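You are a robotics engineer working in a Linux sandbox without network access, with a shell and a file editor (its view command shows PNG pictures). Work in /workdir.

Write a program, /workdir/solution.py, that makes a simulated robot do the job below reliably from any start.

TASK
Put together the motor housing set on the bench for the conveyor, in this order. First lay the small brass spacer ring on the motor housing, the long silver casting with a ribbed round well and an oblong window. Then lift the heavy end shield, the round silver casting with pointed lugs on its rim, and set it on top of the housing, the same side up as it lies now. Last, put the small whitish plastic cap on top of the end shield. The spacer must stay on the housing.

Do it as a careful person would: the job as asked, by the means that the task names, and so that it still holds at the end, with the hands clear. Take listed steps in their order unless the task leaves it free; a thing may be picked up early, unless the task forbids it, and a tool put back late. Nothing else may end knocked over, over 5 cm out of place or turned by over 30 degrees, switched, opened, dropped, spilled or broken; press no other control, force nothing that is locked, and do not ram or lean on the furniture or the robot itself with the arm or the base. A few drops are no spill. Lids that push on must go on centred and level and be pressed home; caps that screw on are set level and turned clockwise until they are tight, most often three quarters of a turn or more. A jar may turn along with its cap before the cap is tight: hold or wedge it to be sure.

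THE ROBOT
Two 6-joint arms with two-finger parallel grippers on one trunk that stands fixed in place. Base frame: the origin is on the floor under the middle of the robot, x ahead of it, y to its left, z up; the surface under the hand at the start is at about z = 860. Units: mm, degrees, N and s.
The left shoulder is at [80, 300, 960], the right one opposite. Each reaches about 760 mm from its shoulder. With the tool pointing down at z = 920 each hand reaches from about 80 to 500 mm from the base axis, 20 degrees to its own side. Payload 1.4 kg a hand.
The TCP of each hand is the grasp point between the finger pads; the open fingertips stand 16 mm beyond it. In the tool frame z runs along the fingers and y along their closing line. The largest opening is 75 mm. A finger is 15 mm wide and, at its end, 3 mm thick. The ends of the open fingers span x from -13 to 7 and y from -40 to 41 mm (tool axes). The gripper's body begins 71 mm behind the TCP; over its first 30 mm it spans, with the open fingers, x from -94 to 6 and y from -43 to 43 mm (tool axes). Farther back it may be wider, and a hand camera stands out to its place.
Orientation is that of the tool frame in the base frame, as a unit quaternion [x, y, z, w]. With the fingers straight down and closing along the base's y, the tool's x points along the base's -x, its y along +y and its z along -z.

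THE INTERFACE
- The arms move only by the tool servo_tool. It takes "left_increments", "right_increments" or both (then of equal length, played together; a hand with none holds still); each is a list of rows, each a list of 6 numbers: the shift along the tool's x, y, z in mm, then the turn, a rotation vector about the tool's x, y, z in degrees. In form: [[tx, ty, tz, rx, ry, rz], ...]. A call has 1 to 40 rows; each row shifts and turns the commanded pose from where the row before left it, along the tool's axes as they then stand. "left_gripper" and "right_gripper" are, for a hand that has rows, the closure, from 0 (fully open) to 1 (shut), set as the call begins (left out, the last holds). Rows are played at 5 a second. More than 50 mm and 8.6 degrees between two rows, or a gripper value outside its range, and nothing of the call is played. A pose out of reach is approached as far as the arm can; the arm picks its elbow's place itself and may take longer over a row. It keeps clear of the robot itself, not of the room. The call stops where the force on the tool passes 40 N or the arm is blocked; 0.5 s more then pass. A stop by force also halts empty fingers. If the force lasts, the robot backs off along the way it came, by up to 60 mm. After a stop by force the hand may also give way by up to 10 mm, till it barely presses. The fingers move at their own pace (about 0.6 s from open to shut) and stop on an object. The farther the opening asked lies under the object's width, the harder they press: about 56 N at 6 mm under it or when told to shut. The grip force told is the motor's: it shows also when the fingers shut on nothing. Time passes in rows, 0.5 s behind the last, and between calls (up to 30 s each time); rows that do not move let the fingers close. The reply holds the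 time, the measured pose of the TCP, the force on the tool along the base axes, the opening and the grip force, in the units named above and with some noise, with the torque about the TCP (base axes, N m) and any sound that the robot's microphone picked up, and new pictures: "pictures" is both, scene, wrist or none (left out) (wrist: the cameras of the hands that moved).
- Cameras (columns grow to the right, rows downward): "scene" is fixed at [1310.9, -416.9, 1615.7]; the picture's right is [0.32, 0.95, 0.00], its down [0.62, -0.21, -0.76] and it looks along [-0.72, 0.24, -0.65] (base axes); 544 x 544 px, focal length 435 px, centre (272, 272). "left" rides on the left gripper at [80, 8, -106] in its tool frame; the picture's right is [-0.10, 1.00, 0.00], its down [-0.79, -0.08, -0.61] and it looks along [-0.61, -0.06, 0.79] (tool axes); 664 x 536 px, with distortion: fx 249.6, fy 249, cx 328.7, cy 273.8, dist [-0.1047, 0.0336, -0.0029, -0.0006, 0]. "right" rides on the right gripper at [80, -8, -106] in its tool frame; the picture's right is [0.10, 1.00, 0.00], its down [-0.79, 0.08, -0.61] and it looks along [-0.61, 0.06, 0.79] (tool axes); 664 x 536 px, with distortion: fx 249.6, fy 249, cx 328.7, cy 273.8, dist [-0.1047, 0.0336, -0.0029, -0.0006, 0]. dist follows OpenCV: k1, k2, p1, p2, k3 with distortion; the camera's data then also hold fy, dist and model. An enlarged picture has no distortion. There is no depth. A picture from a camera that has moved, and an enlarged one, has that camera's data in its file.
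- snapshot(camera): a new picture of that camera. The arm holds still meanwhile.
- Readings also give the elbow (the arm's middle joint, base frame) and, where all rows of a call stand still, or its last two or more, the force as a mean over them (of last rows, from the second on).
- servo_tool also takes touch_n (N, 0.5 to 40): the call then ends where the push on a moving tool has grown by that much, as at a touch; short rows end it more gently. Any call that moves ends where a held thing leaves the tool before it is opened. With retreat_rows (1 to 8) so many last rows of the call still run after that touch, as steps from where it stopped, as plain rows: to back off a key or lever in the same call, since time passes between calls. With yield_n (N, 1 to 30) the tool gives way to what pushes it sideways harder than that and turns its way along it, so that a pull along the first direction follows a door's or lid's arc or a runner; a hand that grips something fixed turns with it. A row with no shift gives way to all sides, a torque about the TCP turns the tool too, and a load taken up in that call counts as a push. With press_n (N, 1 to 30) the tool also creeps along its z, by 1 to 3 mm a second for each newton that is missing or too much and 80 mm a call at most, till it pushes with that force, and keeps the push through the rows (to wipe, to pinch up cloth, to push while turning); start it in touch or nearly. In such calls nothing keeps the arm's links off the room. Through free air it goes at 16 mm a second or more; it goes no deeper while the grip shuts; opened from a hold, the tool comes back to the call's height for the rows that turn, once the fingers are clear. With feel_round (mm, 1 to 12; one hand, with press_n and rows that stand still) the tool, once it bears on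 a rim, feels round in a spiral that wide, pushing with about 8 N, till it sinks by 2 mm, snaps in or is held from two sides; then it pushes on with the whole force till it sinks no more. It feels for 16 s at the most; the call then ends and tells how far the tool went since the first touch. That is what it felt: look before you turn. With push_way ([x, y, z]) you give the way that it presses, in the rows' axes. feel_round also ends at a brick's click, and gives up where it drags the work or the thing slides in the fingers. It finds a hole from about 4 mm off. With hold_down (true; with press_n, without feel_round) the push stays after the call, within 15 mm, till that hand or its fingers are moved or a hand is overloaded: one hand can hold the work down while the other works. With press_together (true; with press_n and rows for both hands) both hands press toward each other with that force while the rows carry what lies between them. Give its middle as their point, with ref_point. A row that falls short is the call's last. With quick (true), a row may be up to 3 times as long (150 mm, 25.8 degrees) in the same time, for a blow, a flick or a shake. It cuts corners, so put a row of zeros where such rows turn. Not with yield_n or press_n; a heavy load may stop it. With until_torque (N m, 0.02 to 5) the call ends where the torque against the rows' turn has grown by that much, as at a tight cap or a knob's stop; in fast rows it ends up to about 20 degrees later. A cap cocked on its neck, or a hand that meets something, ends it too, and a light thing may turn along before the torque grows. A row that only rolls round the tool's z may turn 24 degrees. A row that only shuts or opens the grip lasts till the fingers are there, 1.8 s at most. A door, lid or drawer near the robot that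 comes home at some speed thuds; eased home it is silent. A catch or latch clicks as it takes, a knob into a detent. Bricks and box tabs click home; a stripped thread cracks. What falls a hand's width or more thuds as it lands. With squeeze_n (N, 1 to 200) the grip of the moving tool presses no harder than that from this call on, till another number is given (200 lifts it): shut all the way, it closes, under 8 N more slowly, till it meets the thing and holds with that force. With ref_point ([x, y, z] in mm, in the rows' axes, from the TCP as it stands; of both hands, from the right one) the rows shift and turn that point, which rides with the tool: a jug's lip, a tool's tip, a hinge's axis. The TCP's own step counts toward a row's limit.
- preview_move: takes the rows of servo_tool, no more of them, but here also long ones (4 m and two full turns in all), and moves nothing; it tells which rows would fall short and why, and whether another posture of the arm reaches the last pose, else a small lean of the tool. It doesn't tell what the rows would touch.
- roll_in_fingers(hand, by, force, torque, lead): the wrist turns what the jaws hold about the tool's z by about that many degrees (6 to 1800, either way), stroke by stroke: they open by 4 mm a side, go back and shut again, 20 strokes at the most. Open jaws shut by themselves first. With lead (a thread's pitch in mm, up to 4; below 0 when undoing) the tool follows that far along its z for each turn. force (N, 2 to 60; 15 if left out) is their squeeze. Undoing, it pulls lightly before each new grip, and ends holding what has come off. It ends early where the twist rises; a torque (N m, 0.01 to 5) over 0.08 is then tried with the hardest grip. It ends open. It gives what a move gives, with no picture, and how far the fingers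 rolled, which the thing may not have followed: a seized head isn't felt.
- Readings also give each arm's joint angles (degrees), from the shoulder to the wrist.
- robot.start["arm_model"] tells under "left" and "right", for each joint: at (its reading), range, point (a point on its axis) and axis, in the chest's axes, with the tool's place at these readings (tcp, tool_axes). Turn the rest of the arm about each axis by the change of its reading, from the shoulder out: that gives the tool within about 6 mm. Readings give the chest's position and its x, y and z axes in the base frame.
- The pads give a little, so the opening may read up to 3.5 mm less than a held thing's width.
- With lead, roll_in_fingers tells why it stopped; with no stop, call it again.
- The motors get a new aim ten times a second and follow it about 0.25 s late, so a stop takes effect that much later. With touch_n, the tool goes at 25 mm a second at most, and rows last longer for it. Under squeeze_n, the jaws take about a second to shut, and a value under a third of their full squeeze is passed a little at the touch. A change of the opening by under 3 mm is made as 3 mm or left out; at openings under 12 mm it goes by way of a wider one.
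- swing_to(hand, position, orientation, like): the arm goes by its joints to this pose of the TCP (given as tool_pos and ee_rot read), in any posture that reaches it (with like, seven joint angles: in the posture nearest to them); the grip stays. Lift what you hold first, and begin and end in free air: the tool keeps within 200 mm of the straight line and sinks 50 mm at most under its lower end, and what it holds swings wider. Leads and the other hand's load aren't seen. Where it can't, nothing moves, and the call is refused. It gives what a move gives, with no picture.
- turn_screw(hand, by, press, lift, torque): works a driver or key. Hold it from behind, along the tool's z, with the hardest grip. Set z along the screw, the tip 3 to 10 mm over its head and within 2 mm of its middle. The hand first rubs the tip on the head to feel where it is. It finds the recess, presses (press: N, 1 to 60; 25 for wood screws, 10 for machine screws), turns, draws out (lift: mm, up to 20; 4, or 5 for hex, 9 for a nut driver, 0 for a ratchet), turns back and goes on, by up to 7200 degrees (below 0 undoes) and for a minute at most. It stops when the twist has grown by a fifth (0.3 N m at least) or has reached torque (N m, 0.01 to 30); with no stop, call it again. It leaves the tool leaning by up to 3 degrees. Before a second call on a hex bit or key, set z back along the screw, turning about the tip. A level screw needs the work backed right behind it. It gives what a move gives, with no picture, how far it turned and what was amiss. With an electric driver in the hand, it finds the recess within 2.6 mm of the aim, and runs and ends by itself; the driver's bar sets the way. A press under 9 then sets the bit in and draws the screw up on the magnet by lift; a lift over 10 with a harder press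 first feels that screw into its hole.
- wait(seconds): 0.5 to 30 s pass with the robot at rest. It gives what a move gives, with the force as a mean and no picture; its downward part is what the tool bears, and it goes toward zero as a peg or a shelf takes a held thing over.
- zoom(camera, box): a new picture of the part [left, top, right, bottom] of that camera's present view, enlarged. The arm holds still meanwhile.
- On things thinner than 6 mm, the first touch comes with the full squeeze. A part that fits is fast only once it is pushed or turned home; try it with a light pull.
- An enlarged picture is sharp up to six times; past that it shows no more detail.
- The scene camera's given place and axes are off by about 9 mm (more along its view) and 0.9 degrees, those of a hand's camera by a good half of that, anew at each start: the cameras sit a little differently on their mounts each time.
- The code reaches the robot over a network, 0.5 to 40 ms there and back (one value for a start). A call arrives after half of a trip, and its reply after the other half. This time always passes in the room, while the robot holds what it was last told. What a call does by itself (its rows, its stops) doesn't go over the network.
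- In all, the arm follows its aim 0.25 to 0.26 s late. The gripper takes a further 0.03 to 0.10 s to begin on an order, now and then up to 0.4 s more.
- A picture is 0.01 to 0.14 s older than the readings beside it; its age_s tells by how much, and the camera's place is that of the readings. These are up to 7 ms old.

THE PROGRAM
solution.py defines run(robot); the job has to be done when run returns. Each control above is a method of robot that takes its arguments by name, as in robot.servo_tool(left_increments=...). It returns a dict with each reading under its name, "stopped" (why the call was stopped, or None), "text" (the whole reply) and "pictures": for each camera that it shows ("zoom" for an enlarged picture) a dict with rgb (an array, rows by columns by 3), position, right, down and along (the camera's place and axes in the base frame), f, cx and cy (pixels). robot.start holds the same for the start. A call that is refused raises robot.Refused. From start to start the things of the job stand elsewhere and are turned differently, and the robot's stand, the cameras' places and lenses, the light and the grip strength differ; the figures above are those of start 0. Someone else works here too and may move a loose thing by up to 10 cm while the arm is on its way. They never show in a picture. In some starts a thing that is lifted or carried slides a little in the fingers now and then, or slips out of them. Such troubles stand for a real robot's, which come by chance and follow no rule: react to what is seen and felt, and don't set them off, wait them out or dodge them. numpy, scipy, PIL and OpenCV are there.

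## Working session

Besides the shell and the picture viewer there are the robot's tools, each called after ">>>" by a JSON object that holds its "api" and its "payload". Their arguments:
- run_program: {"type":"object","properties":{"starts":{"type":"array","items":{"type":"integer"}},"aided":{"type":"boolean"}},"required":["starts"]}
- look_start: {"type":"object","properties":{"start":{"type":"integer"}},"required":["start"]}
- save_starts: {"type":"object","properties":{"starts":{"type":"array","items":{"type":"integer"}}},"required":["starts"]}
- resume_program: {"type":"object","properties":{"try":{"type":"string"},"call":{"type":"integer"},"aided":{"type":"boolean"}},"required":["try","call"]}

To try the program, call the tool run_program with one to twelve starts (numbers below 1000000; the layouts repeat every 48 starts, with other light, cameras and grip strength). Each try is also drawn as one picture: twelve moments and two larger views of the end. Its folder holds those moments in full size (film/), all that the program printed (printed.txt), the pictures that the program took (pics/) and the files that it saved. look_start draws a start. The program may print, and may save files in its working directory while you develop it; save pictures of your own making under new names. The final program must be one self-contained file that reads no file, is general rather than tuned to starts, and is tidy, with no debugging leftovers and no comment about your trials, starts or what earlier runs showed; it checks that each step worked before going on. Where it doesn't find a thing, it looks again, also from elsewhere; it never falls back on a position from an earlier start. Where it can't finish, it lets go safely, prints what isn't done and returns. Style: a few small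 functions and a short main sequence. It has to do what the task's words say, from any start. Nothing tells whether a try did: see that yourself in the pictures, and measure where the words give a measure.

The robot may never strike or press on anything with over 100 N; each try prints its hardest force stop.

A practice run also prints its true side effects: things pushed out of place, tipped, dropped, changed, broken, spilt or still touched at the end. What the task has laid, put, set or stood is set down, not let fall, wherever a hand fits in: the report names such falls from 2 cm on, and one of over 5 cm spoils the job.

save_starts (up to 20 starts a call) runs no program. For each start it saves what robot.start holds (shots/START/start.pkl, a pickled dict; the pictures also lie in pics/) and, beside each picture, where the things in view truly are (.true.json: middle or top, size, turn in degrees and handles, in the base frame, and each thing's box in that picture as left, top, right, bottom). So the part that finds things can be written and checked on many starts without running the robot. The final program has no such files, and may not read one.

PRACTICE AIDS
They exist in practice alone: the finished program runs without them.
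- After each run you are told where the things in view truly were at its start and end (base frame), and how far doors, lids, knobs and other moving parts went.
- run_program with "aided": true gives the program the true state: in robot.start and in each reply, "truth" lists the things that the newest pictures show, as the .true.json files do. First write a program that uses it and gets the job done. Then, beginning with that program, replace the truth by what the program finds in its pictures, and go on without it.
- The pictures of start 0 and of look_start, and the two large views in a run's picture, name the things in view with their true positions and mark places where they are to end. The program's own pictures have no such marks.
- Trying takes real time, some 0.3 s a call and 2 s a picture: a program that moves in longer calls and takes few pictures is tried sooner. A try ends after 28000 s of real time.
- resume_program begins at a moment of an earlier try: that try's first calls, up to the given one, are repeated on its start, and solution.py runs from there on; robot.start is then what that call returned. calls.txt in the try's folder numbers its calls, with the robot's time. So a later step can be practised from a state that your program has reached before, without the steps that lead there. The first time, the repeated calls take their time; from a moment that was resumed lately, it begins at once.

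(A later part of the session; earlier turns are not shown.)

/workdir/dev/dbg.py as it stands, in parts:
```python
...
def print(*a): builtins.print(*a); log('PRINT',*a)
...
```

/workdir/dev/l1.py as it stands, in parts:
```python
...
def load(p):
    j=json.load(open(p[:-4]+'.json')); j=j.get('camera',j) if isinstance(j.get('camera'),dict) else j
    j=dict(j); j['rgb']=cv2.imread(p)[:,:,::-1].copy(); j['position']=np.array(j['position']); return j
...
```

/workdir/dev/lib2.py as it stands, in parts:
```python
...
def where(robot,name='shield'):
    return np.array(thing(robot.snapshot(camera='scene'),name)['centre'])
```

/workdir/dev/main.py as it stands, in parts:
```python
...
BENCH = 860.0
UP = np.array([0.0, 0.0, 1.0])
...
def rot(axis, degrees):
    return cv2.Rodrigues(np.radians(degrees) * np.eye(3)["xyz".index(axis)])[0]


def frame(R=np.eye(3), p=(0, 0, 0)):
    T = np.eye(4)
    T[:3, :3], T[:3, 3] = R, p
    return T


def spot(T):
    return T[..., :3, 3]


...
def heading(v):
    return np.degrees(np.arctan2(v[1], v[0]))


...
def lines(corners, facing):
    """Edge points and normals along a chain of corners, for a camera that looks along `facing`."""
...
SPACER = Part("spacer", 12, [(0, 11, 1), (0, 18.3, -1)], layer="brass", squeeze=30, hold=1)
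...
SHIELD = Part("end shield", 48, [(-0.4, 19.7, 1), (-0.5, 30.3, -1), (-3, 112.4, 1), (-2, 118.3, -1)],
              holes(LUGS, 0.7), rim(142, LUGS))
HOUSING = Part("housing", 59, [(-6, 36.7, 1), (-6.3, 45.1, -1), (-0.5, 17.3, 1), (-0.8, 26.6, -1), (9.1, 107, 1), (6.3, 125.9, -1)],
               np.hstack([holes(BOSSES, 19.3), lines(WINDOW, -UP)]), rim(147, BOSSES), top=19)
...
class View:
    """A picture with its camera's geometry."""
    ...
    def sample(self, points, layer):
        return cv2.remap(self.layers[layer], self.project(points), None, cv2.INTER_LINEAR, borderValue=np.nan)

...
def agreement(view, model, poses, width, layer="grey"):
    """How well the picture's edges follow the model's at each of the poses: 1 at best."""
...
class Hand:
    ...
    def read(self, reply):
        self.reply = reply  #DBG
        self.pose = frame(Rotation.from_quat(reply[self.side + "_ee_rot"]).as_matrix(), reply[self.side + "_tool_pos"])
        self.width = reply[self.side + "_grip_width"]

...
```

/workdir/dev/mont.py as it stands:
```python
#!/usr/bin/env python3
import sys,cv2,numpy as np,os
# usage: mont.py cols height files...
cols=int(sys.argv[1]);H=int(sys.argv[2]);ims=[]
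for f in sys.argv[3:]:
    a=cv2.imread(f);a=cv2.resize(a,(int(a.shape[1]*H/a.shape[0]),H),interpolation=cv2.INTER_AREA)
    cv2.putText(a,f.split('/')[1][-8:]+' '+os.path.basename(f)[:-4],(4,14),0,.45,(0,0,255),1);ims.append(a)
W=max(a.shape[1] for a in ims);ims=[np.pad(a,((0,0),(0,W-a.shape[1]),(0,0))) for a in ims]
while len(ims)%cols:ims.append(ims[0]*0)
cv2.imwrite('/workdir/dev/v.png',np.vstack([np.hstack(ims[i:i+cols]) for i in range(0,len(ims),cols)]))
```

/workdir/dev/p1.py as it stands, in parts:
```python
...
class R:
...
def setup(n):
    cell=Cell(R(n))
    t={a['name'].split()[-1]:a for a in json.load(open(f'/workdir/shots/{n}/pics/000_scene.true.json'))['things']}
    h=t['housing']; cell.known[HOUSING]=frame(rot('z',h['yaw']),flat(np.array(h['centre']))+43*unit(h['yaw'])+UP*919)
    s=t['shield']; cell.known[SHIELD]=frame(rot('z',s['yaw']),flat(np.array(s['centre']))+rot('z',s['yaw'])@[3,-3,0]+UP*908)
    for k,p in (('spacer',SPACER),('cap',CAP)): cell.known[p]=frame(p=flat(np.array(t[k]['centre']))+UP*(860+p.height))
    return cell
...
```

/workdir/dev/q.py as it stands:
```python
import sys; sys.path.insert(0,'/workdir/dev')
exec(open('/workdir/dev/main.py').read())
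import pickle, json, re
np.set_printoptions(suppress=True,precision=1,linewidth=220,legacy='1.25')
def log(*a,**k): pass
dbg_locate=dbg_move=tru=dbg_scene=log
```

View /workdir/dev/v.png

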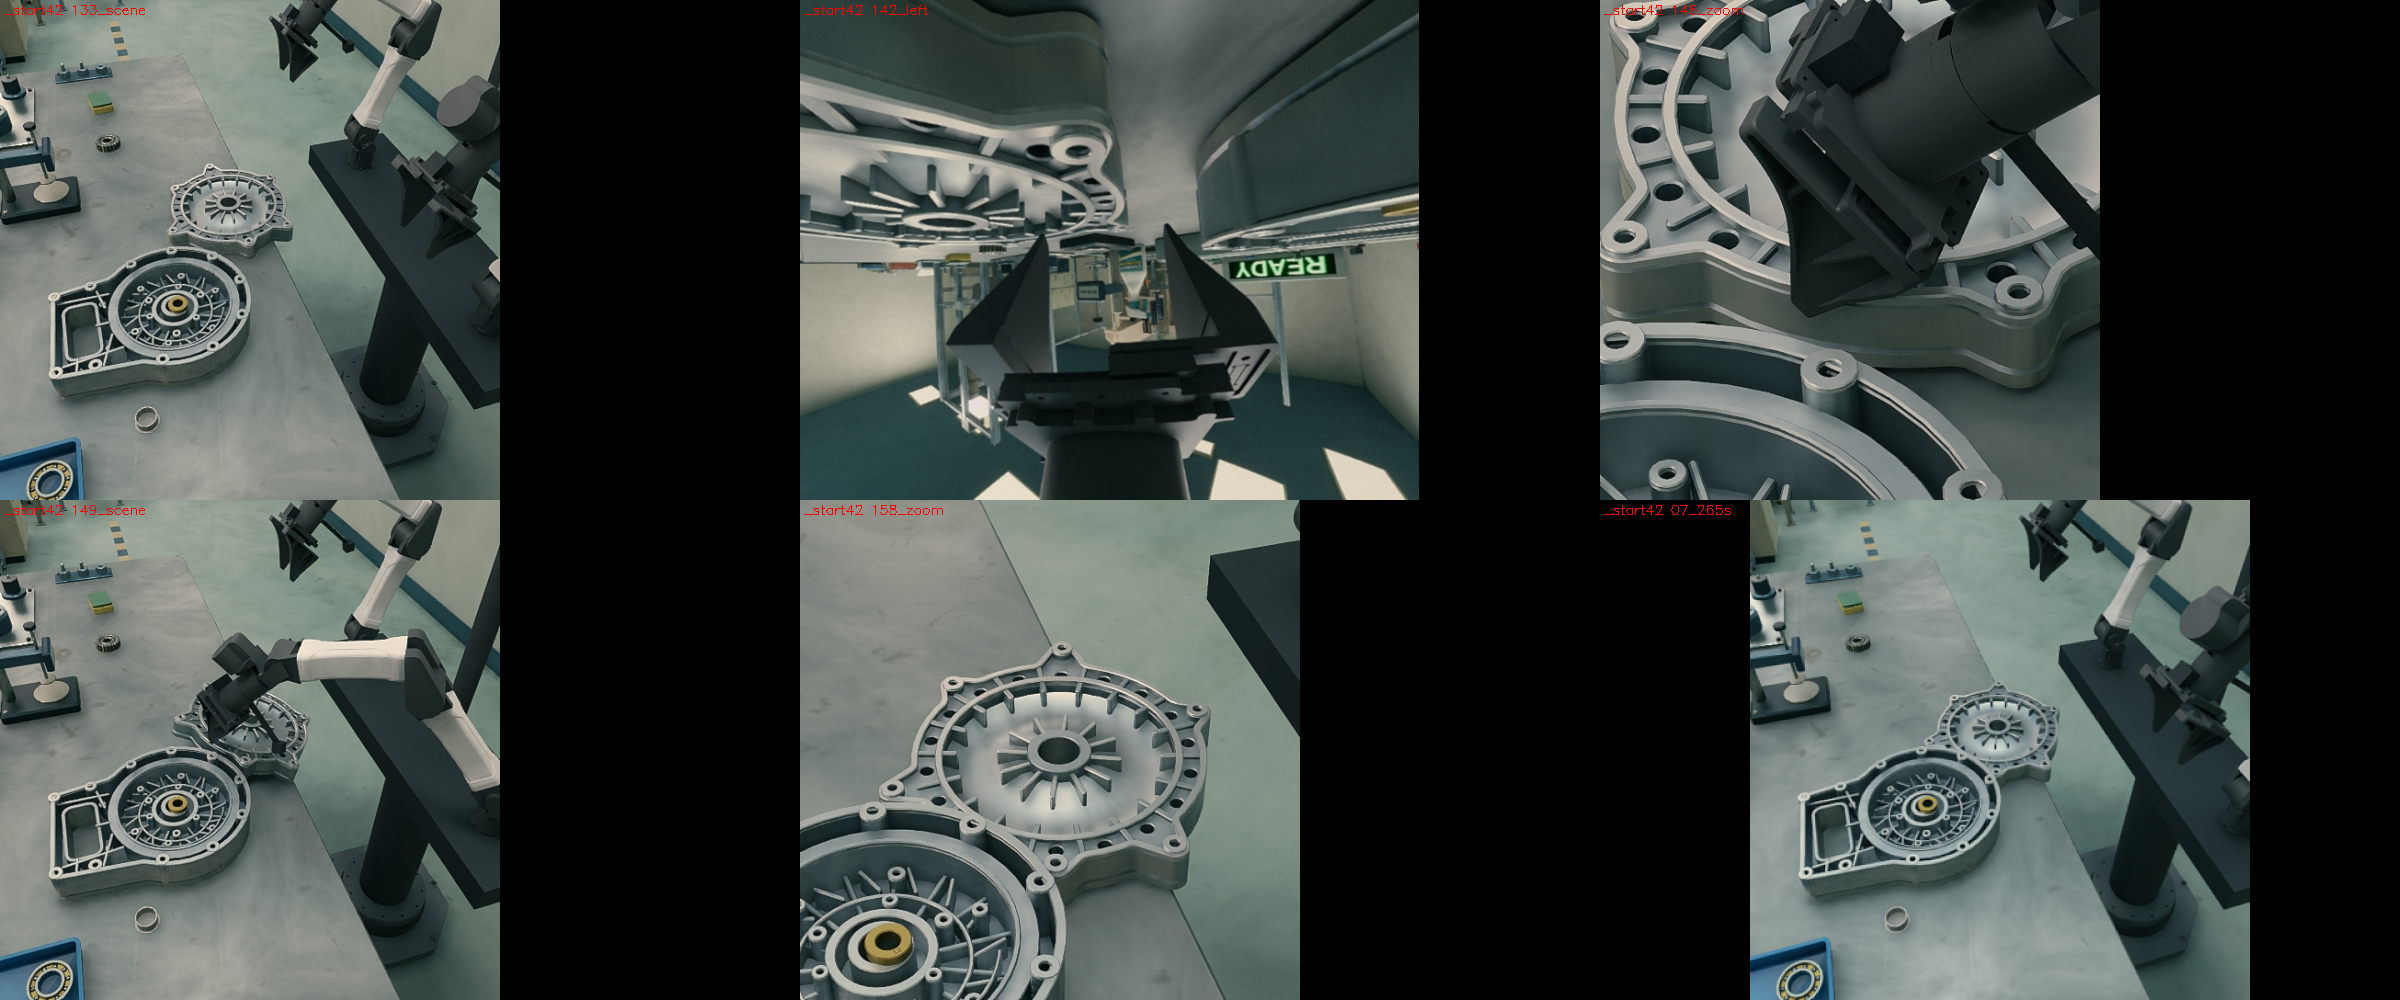

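```bash
cd /workdir && cat > dev/edge.py <<'E'
exec(open('/workdir/dev/p1.py').read().split("def lagof")[0])
def front_edge(view):
    xs=np.arange(200,500,3.0)
    grid=np.moveaxis(np.mgrid[200:500:3, -600:600:10, BENCH:BENCH+1][...,0],0,-1)
    st=0
    for layer in ('grey','yellow'):
        a=view.sample(grid,layer); st=st+np.nanmean(np.tanh(np.abs(a[2:]-a[:-2])*(8 if layer=='grey' else 30)),1)
    return xs[1:-1],st
for n in range(48):
    cell=setup(n); T=json.load(open(f'/workdir/shots/{n}/pics/000_scene.true.json'))['things']
    ref={t['name']:t['centre'][:2] for t in T if t['name'] in('steel pinion','kitchen scale')}
    xs,st=front_edge(cell.scene); i=st.argmax(); o=np.where(np.abs(xs-xs[i])>20,st,0)
    print(n,cell.scene.place.round(),'edge',xs[i],'%.2f'%st[i],'2nd',xs[o.argmax()],'%.2f'%o.max(),'med %.2f'%np.median(st),list(ref.values()),'sp',spot(cell.known[SPACER])[0],'sh',round(spot(cell.known[SHIELD])[0]),'ho',round(spot(cell.known[HOUSING])[0]))
E
python3 dev/edge.py
```

```text
0 [1311. -417. 1616.] edge 290.0 0.96 2nd 215.0 0.90 med 0.54 [[690.0, 550.0]] sp 433.0 sh 582 ho 588
1 [1496.  229. 1847.] edge 248.0 0.97 2nd 362.0 0.96 med 0.50 [] sp 461.0 sh 502 ho 632
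2 [1310. -363. 1576.] edge 245.0 1.09 2nd 356.0 0.74 med 0.48 [[740.0, 550.0]] sp 527.0 sh 551 ho 600
3 [ 157. -591. 1805.] edge 368.0 1.29 2nd 419.0 0.62 med 0.45 [] sp 518.0 sh 506 ho 600
4 [1281. -182. 1552.] edge 269.0 1.08 2nd 323.0 0.83 med 0.55 [[690.0, 600.0]] sp 435.0 sh 484 ho 550
5 [1216. -427. 1623.] edge 293.0 1.01 2nd 329.0 0.78 med 0.55 [[740.0, 550.0]] sp 376.0 sh 519 ho 532
6 [1154. -257. 1784.] edge 209.0 1.36 2nd 473.0 0.67 med 0.53 [[740.0, 550.0]] sp 500.0 sh 599 ho 562
7 [ 874. -894. 1582.] edge 245.0 1.08 2nd 374.0 0.96 med 0.58 [] sp 462.0 sh 571 ho 651
8 [  363. -1124.  1930.] edge 299.0 1.27 2nd 494.0 0.97 med 0.52 [[690.0, 600.0]] sp 326.0 sh 510 ho 576
9 [1316.  -74. 1530.] edge 218.0 1.30 2nd 260.0 1.03 med 0.68 [[690.0, 550.0]] sp 371.0 sh 514 ho 533
10 [ 995. -705. 1598.] edge 218.0 1.32 2nd 344.0 0.87 med 0.55 [] sp 613.0 sh 557 ho 621
11 [   51. -1292.  2307.] edge 371.0 1.37 2nd 494.0 0.78 med 0.51 [] sp 426.0 sh 592 ho 636
12 [1043. -328. 1815.] edge 245.0 1.16 2nd 203.0 0.95 med 0.53 [] sp 473.0 sh 547 ho 600
13 [1372. -532. 2005.] edge 326.0 0.89 2nd 374.0 0.66 med 0.55 [[740.0, 650.0]] sp 538.0 sh 509 ho 562
14 [ 622.  635. 1865.] edge 332.0 1.56 2nd 290.0 0.70 med 0.47 [[690.0, -550.0]] sp 540.0 sh 479 ho 665
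15 [ 491. -817. 1786.] edge 281.0 0.99 2nd 470.0 0.84 med 0.53 [[690.0, 500.0]] sp 448.0 sh 425 ho 567
16 [ 610.  540. 1707.] edge 356.0 1.05 2nd 299.0 1.01 med 0.76 [[690.0, 550.0]] sp 452.0 sh 544 ho 507
17 [ 363. -606. 1736.] edge 293.0 1.04 2nd 491.0 0.72 med 0.45 [] sp 438.0 sh 510 ho 665
18 [ 860. -751. 1704.] edge 221.0 1.29 2nd 311.0 0.77 med 0.37 [[690.0, 600.0]] sp 550.0 sh 545 ho 611
19 [1121.  648. 1576.] edge 251.0 1.08 2nd 314.0 0.92 med 0.45 [[640.0, -500.0]] sp 373.0 sh 494 ho 688
20 [ 156.  609. 1770.] edge 305.0 1.44 2nd 281.0 0.78 med 0.43 [[690.0, 600.0]] sp 500.0 sh 560 ho 644
21 [ 680.  459. 1796.] edge 212.0 1.37 2nd 374.0 1.28 med 0.61 [] sp 561.0 sh 625 ho 600
22 [ -71. -511. 1773.] edge 335.0 1.34 2nd 479.0 0.74 med 0.45 [[740.0, 550.0]] sp 496.0 sh 619 ho 600
23 [1178. -218. 1638.] edge 233.0 1.11 2nd 296.0 0.75 med 0.41 [[640.0, -500.0]] sp 357.0 sh 456 ho 642
24 [1357.   72. 1540.] edge 251.0 0.93 2nd 455.0 0.51 med 0.38 [[640.0, -500.0]] sp 371.0 sh 488 ho 680
25 [1137.  142. 1783.] edge 218.0 1.21 2nd 416.0 0.66 med 0.50 [[690.0, 500.0]] sp 558.0 sh 574 ho 540
26 [ 142. -950. 2015.] edge 353.0 1.15 2nd 470.0 0.66 med 0.47 [[740.0, 550.0]] sp 525.0 sh 613 ho 565
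27 [1396. -405. 1508.] edge 236.0 1.05 2nd 323.0 0.82 med 0.46 [[740.0, 550.0]] sp 556.0 sh 526 ho 653
28 [ 585.  894. 1556.] edge 332.0 1.05 2nd 437.0 0.90 med 0.68 [[740.0, 550.0]] sp 441.0 sh 518 ho 535
29 [1045.  332. 1646.] edge 218.0 1.26 2nd 374.0 0.83 med 0.56 [[690.0, 600.0]] sp 363.0 sh 521 ho 669
30 [ 993. -298. 1859.] edge 281.0 0.64 2nd 494.0 0.59 med 0.44 [] sp 502.0 sh 442 ho 640
31 [ 952. -670. 1800.] edge 431.0 0.84 2nd 203.0 0.81 med 0.48 [[740.0, 550.0]] sp 438.0 sh 570 ho 586
32 [ 266. -808. 1789.] edge 302.0 1.14 2nd 407.0 0.82 med 0.47 [[690.0, 500.0]] sp 496.0 sh 484 ho 482
33 [1075. -996. 1856.] edge 203.0 1.31 2nd 392.0 1.21 med 0.53 [] sp 460.0 sh 664 ho 623
34 [ 533. -828. 1665.] edge 311.0 1.39 2nd 203.0 0.99 med 0.56 [[690.0, 550.0]] sp 456.0 sh 516 ho 594
35 [ -21. -626. 1811.] edge 347.0 1.60 2nd 419.0 0.67 med 0.43 [[740.0, 550.0]] sp 412.0 sh 571 ho 629
36 [ -78.  666. 1547.] edge 392.0 1.42 2nd 368.0 1.40 med 0.55 [[740.0, -500.0]] sp 432.0 sh 621 ho 667
37 [ 946. -838. 1647.] edge 236.0 1.35 2nd 416.0 0.87 med 0.54 [[740.0, 550.0]] sp 411.0 sh 571 ho 600
38 [ 722.  621. 1854.] edge 203.0 1.23 2nd 359.0 1.18 med 0.57 [] sp 424.0 sh 594 ho 584
39 [  76. -684. 1756.] edge 383.0 1.38 2nd 413.0 0.72 med 0.54 [] sp 472.0 sh 659 ho 620
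40 [ -13. -695. 1659.] edge 314.0 1.54 2nd 425.0 0.57 med 0.50 [[690.0, 600.0]] sp 415.0 sh 552 ho 625
41 [  50. -637. 1790.] edge 356.0 1.28 2nd 464.0 0.70 med 0.45 [[740.0, 550.0]] sp 473.0 sh 547 ho 529
42 [ 710.  801. 1703.] edge 398.0 1.34 2nd 248.0 0.56 med 0.43 [] sp 464.0 sh 567 ho 669
43 [ 251. -983. 1996.] edge 308.0 1.38 2nd 485.0 0.96 med 0.55 [[690.0, 550.0]] sp 488.0 sh 568 ho 511
44 [1182. -470. 1637.] edge 302.0 0.89 2nd 203.0 0.88 med 0.55 [] sp 612.0 sh 477 ho 627
45 [1267. -262. 1705.] edge 212.0 1.07 2nd 275.0 0.76 med 0.53 [[690.0, 600.0]] sp 505.0 sh 550 ho 513
46 [1134. -932. 1902.] edge 203.0 0.90 2nd 485.0 0.79 med 0.53 [[690.0, 600.0]] sp 518.0 sh 490 ho 579
47 [1200. -593. 1528.] edge 320.0 1.18 2nd 269.0 1.16 med 0.69 [] sp 389.0 sh 518 ho 464
```

```bash
cd /workdir && python3 - <<'E'
import pickle,numpy as np
for n in range(48):
    s=pickle.load(open(f'shots/{n}/start.pkl','rb')); print(n,np.round(s['left_tool_pos']).astype(int).tolist(),np.round(s['right_tool_pos']).astype(int).tolist(),end=' | ' if n%3<2 else '\n')
E
python3 dev/mont.py 6 240 $(for n in 0 2 3 8 11 14 21 23 30 33 36 42; do echo shots/$n/pics/000_left.png shots/$n/pics/000_right.png; done)
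```

```text
0 [397, 301, 887] [398, -299, 885] | 1 [394, 301, 888] [296, -245, 885] | 2 [397, 300, 886] [396, -299, 885]
3 [398, 298, 886] [301, -246, 884] | 4 [397, 300, 885] [306, -298, 884] | 5 [398, 299, 885] [294, -377, 884]
6 [397, 297, 886] [380, -407, 886] | 7 [397, 303, 885] [305, -300, 884] | 8 [399, 298, 885] [307, -298, 884]
9 [399, 298, 885] [293, -376, 884] | 10 [397, 303, 885] [308, -300, 884] | 11 [318, 545, 887] [397, -300, 885]
12 [399, 300, 885] [306, -300, 884] | 13 [332, 530, 887] [300, -245, 884] | 14 [317, 547, 888] [291, -376, 885]
15 [398, 298, 886] [306, -298, 884] | 16 [401, 298, 889] [293, -376, 884] | 17 [398, 303, 886] [303, -301, 884]
18 [331, 533, 886] [306, -298, 884] | 19 [305, 300, 884] [297, -245, 884] | 20 [342, 520, 888] [308, -301, 885]
21 [398, 300, 887] [400, -301, 886] | 22 [397, 298, 885] [381, -407, 886] | 23 [307, 303, 1033] [245, -469, 1035]
24 [398, 300, 886] [292, -378, 884] | 25 [397, 300, 885] [307, -298, 884] | 26 [357, 501, 888] [398, -300, 885]
27 [397, 298, 886] [307, -300, 885] | 28 [324, 540, 890] [307, -301, 884] | 29 [398, 300, 885] [305, -299, 884]
30 [249, 484, 1032] [237, -463, 1035] | 31 [398, 301, 887] [399, -303, 885] | 32 [400, 300, 889] [308, -300, 885]
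33 [398, 300, 886] [395, -303, 885] | 34 [397, 303, 885] [307, -300, 884] | 35 [393, 303, 892] [380, -408, 886]
36 [303, 560, 889] [399, -303, 886] | 37 [398, 299, 887] [378, -408, 885] | 38 [329, 534, 887] [307, -300, 884]
39 [397, 299, 886] [399, -300, 885] | 40 [396, 300, 888] [306, -300, 884] | 41 [397, 301, 884] [307, -300, 884]
42 [314, 550, 889] [307, -300, 884] | 43 [397, 299, 885] [305, -298, 884] | 44 [397, 299, 884] [307, -300, 884]
45 [340, 521, 887] [304, -298, 884] | 46 [354, 504, 887] [306, -300, 885] | 47 [306, 300, 885] [306, -299, 884]
```

View /workdir/dev/v.png

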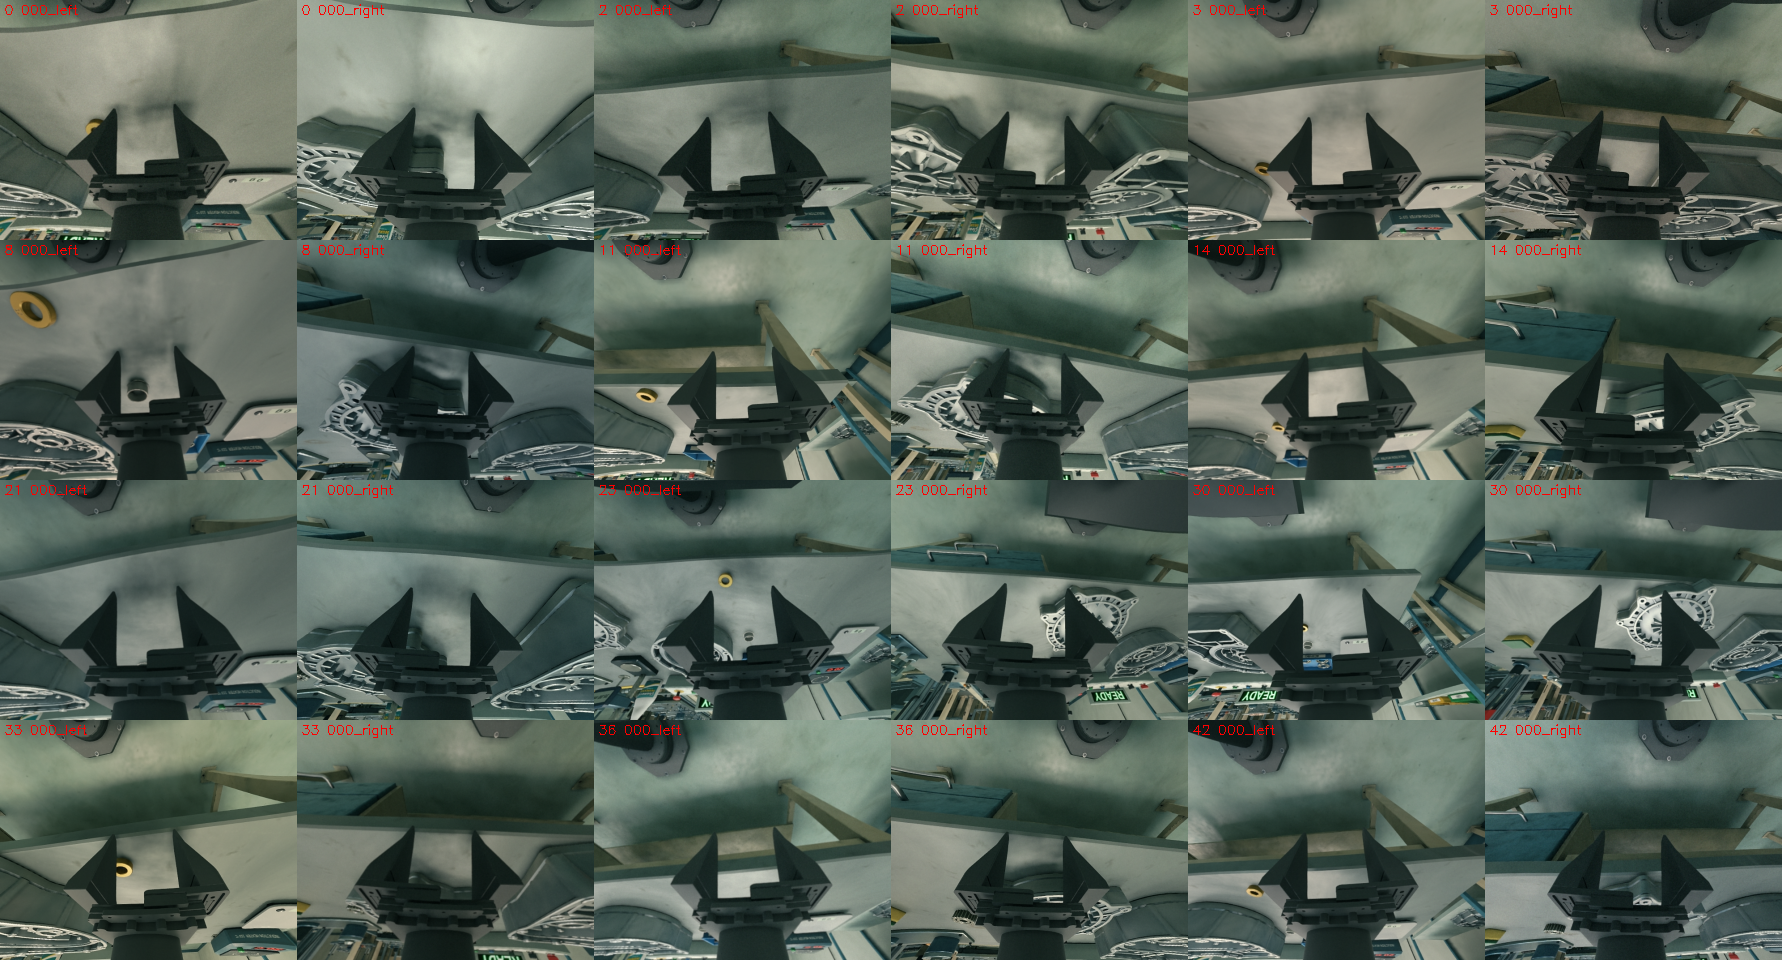

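```bash
cd /workdir && cat > dev/edge.py <<'E'
exec(open('/workdir/dev/p1.py').read().split("def lagof")[0])
def front_edge(view):
    model = lines([(0, y, 0) for y in range(-240, 241, 60)], UP*SG)
    poses = np.array([frame(rot("z", turn), [x, view.place[1], BENCH]) for x in range(220, 480, 3) for turn in range(-7, 8)])
    sc=agreement(view, model, poses, 3); i=sc.argmax(); o=np.where(np.abs(poses[:,0,3]-poses[i,0,3])>25,sc,0)
    return poses[i,0,3],sc[i],heading(poses[i,:3,0]),poses[o.argmax(),0,3],o.max()
SG=-1
for n in range(48):
    r=R(n); T=json.load(open(f'/workdir/shots/{n}/pics/000_scene.true.json'))['things']
    ref=[t['centre'][0]-(340 if t['name']=='steel pinion' else 390) for t in T if t['name'] in('steel pinion','kitchen scale')]
    print(n,*['%.0f %.2f (%+.0f) 2nd %.0f %.2f |'%front_edge(View(r.start['pictures'][s],np.zeros(3))) for s in ('left','right')],ref)
E
python3 dev/edge.py
```

```text
0 301 0.60 (+0) 2nd 406 0.13 | 301 0.64 (+2) 2nd 478 0.10 | [300.0]
1 346 0.90 (+0) 2nd 412 0.12 | 346 0.63 (+7) 2nd 280 0.52 | []
2 355 0.91 (-2) 2nd 295 0.24 | 355 0.88 (-2) 2nd 292 0.26 | [350.0]
3 361 0.95 (+0) 2nd 301 0.23 | 355 0.62 (-1) 2nd 304 0.48 | []
4 298 0.52 (+1) 2nd 412 0.08 | 295 0.92 (-6) 2nd 460 0.30 | [300.0]
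5 355 0.92 (+6) 2nd 298 0.26 | 289 0.44 (+1) 2nd 355 0.43 | [350.0]
6 355 0.91 (-1) 2nd 295 0.25 | 358 0.80 (+7) 2nd 277 0.23 | [350.0]
7 349 0.97 (-4) 2nd 295 0.18 | 337 0.66 (-6) 2nd 289 0.49 | []
8 310 0.65 (+1) 2nd 283 0.12 | 298 0.93 (-3) 2nd 220 0.30 | [300.0]
9 304 0.57 (+2) 2nd 331 0.05 | 295 0.82 (+2) 2nd 478 0.40 | [300.0]
10 355 0.96 (-3) 2nd 295 0.20 | 355 0.68 (-2) 2nd 304 0.42 | []
11 391 0.53 (-5) 2nd 313 0.41 | 397 0.83 (-6) 2nd 295 0.19 | []
12 355 0.93 (+1) 2nd 301 0.25 | 340 0.64 (-5) 2nd 292 0.44 | []
13 358 0.81 (+1) 2nd 328 0.44 | 343 0.54 (+0) 2nd 292 0.42 | [350.0]
14 346 0.75 (+2) 2nd 310 0.37 | 274 0.52 (-4) 2nd 349 0.31 | [350.0]
15 307 0.69 (+0) 2nd 430 0.09 | 301 0.68 (-1) 2nd 331 0.15 | [300.0]
16 301 0.49 (+2) 2nd 478 0.06 | 280 0.66 (+6) 2nd 307 0.42 | [300.0]
17 313 0.58 (-2) 2nd 286 0.08 | 292 0.87 (+2) 2nd 421 0.35 | []
18 310 0.95 (+4) 2nd 241 0.23 | 304 0.89 (+2) 2nd 274 0.27 | [300.0]
19 301 0.92 (+0) 2nd 478 0.32 | 298 0.86 (+2) 2nd 451 0.39 | [300.0]
20 310 0.94 (+1) 2nd 244 0.29 | 301 0.92 (-1) 2nd 220 0.26 | [300.0]
21 349 0.92 (+3) 2nd 295 0.23 | 352 0.89 (+1) 2nd 298 0.24 | []
22 355 0.93 (-2) 2nd 304 0.25 | 355 0.88 (+0) 2nd 286 0.24 | [350.0]
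23 304 0.97 (-4) 2nd 220 0.19 | 301 0.95 (+3) 2nd 271 0.32 | [300.0]
24 310 0.77 (-1) 2nd 379 0.07 | 307 0.86 (+3) 2nd 277 0.38 | [300.0]
25 301 0.57 (+3) 2nd 409 0.04 | 295 0.91 (-6) 2nd 220 0.25 | [300.0]
26 349 0.90 (-2) 2nd 262 0.29 | 352 0.86 (+0) 2nd 295 0.27 | [350.0]
27 352 0.93 (-4) 2nd 295 0.21 | 355 0.68 (-4) 2nd 307 0.47 | [350.0]
28 352 0.66 (-3) 2nd 307 0.47 | 349 0.68 (-4) 2nd 304 0.52 | [350.0]
29 307 0.74 (-3) 2nd 280 0.07 | 292 0.91 (-3) 2nd 475 0.17 | [300.0]
30 298 0.91 (-4) 2nd 271 0.18 | 292 0.81 (+3) 2nd 322 0.36 | []
31 346 0.46 (-7) 2nd 295 0.23 | 358 0.91 (+2) 2nd 301 0.24 | [350.0]
32 307 0.67 (+0) 2nd 400 0.05 | 301 0.62 (-2) 2nd 469 0.27 | [300.0]
33 400 0.82 (+2) 2nd 298 0.25 | 394 0.83 (+4) 2nd 367 0.19 | []
34 304 0.70 (-1) 2nd 277 0.06 | 307 0.92 (-1) 2nd 220 0.27 | [300.0]
35 346 0.93 (-4) 2nd 289 0.13 | 355 0.87 (+0) 2nd 283 0.22 | [350.0]
36 391 0.60 (+2) 2nd 304 0.37 | 403 0.85 (-2) 2nd 298 0.27 | [400.0]
37 349 0.96 (+2) 2nd 298 0.24 | 355 0.87 (-2) 2nd 277 0.24 | [350.0]
38 349 0.77 (+1) 2nd 319 0.37 | 346 0.70 (+6) 2nd 301 0.44 | []
39 397 0.82 (-3) 2nd 370 0.19 | 400 0.61 (+0) 2nd 295 0.25 | []
40 307 0.74 (+1) 2nd 409 0.06 | 295 0.90 (+0) 2nd 472 0.23 | [300.0]
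41 358 0.88 (-1) 2nd 298 0.25 | 349 0.57 (-5) 2nd 301 0.47 | [350.0]
42 397 0.58 (-2) 2nd 322 0.30 | 307 0.54 (+6) 2nd 403 0.37 | []
43 313 0.76 (+2) 2nd 286 0.15 | 298 0.78 (+0) 2nd 325 0.17 | [300.0]
44 349 0.96 (-3) 2nd 295 0.22 | 352 0.47 (+0) 2nd 298 0.42 | []
45 301 0.94 (+1) 2nd 241 0.29 | 298 0.88 (-3) 2nd 475 0.30 | [300.0]
46 310 0.97 (+2) 2nd 259 0.25 | 289 0.85 (-3) 2nd 466 0.39 | [300.0]
47 298 0.91 (+2) 2nd 475 0.32 | 298 0.89 (+7) 2nd 442 0.33 | []
```

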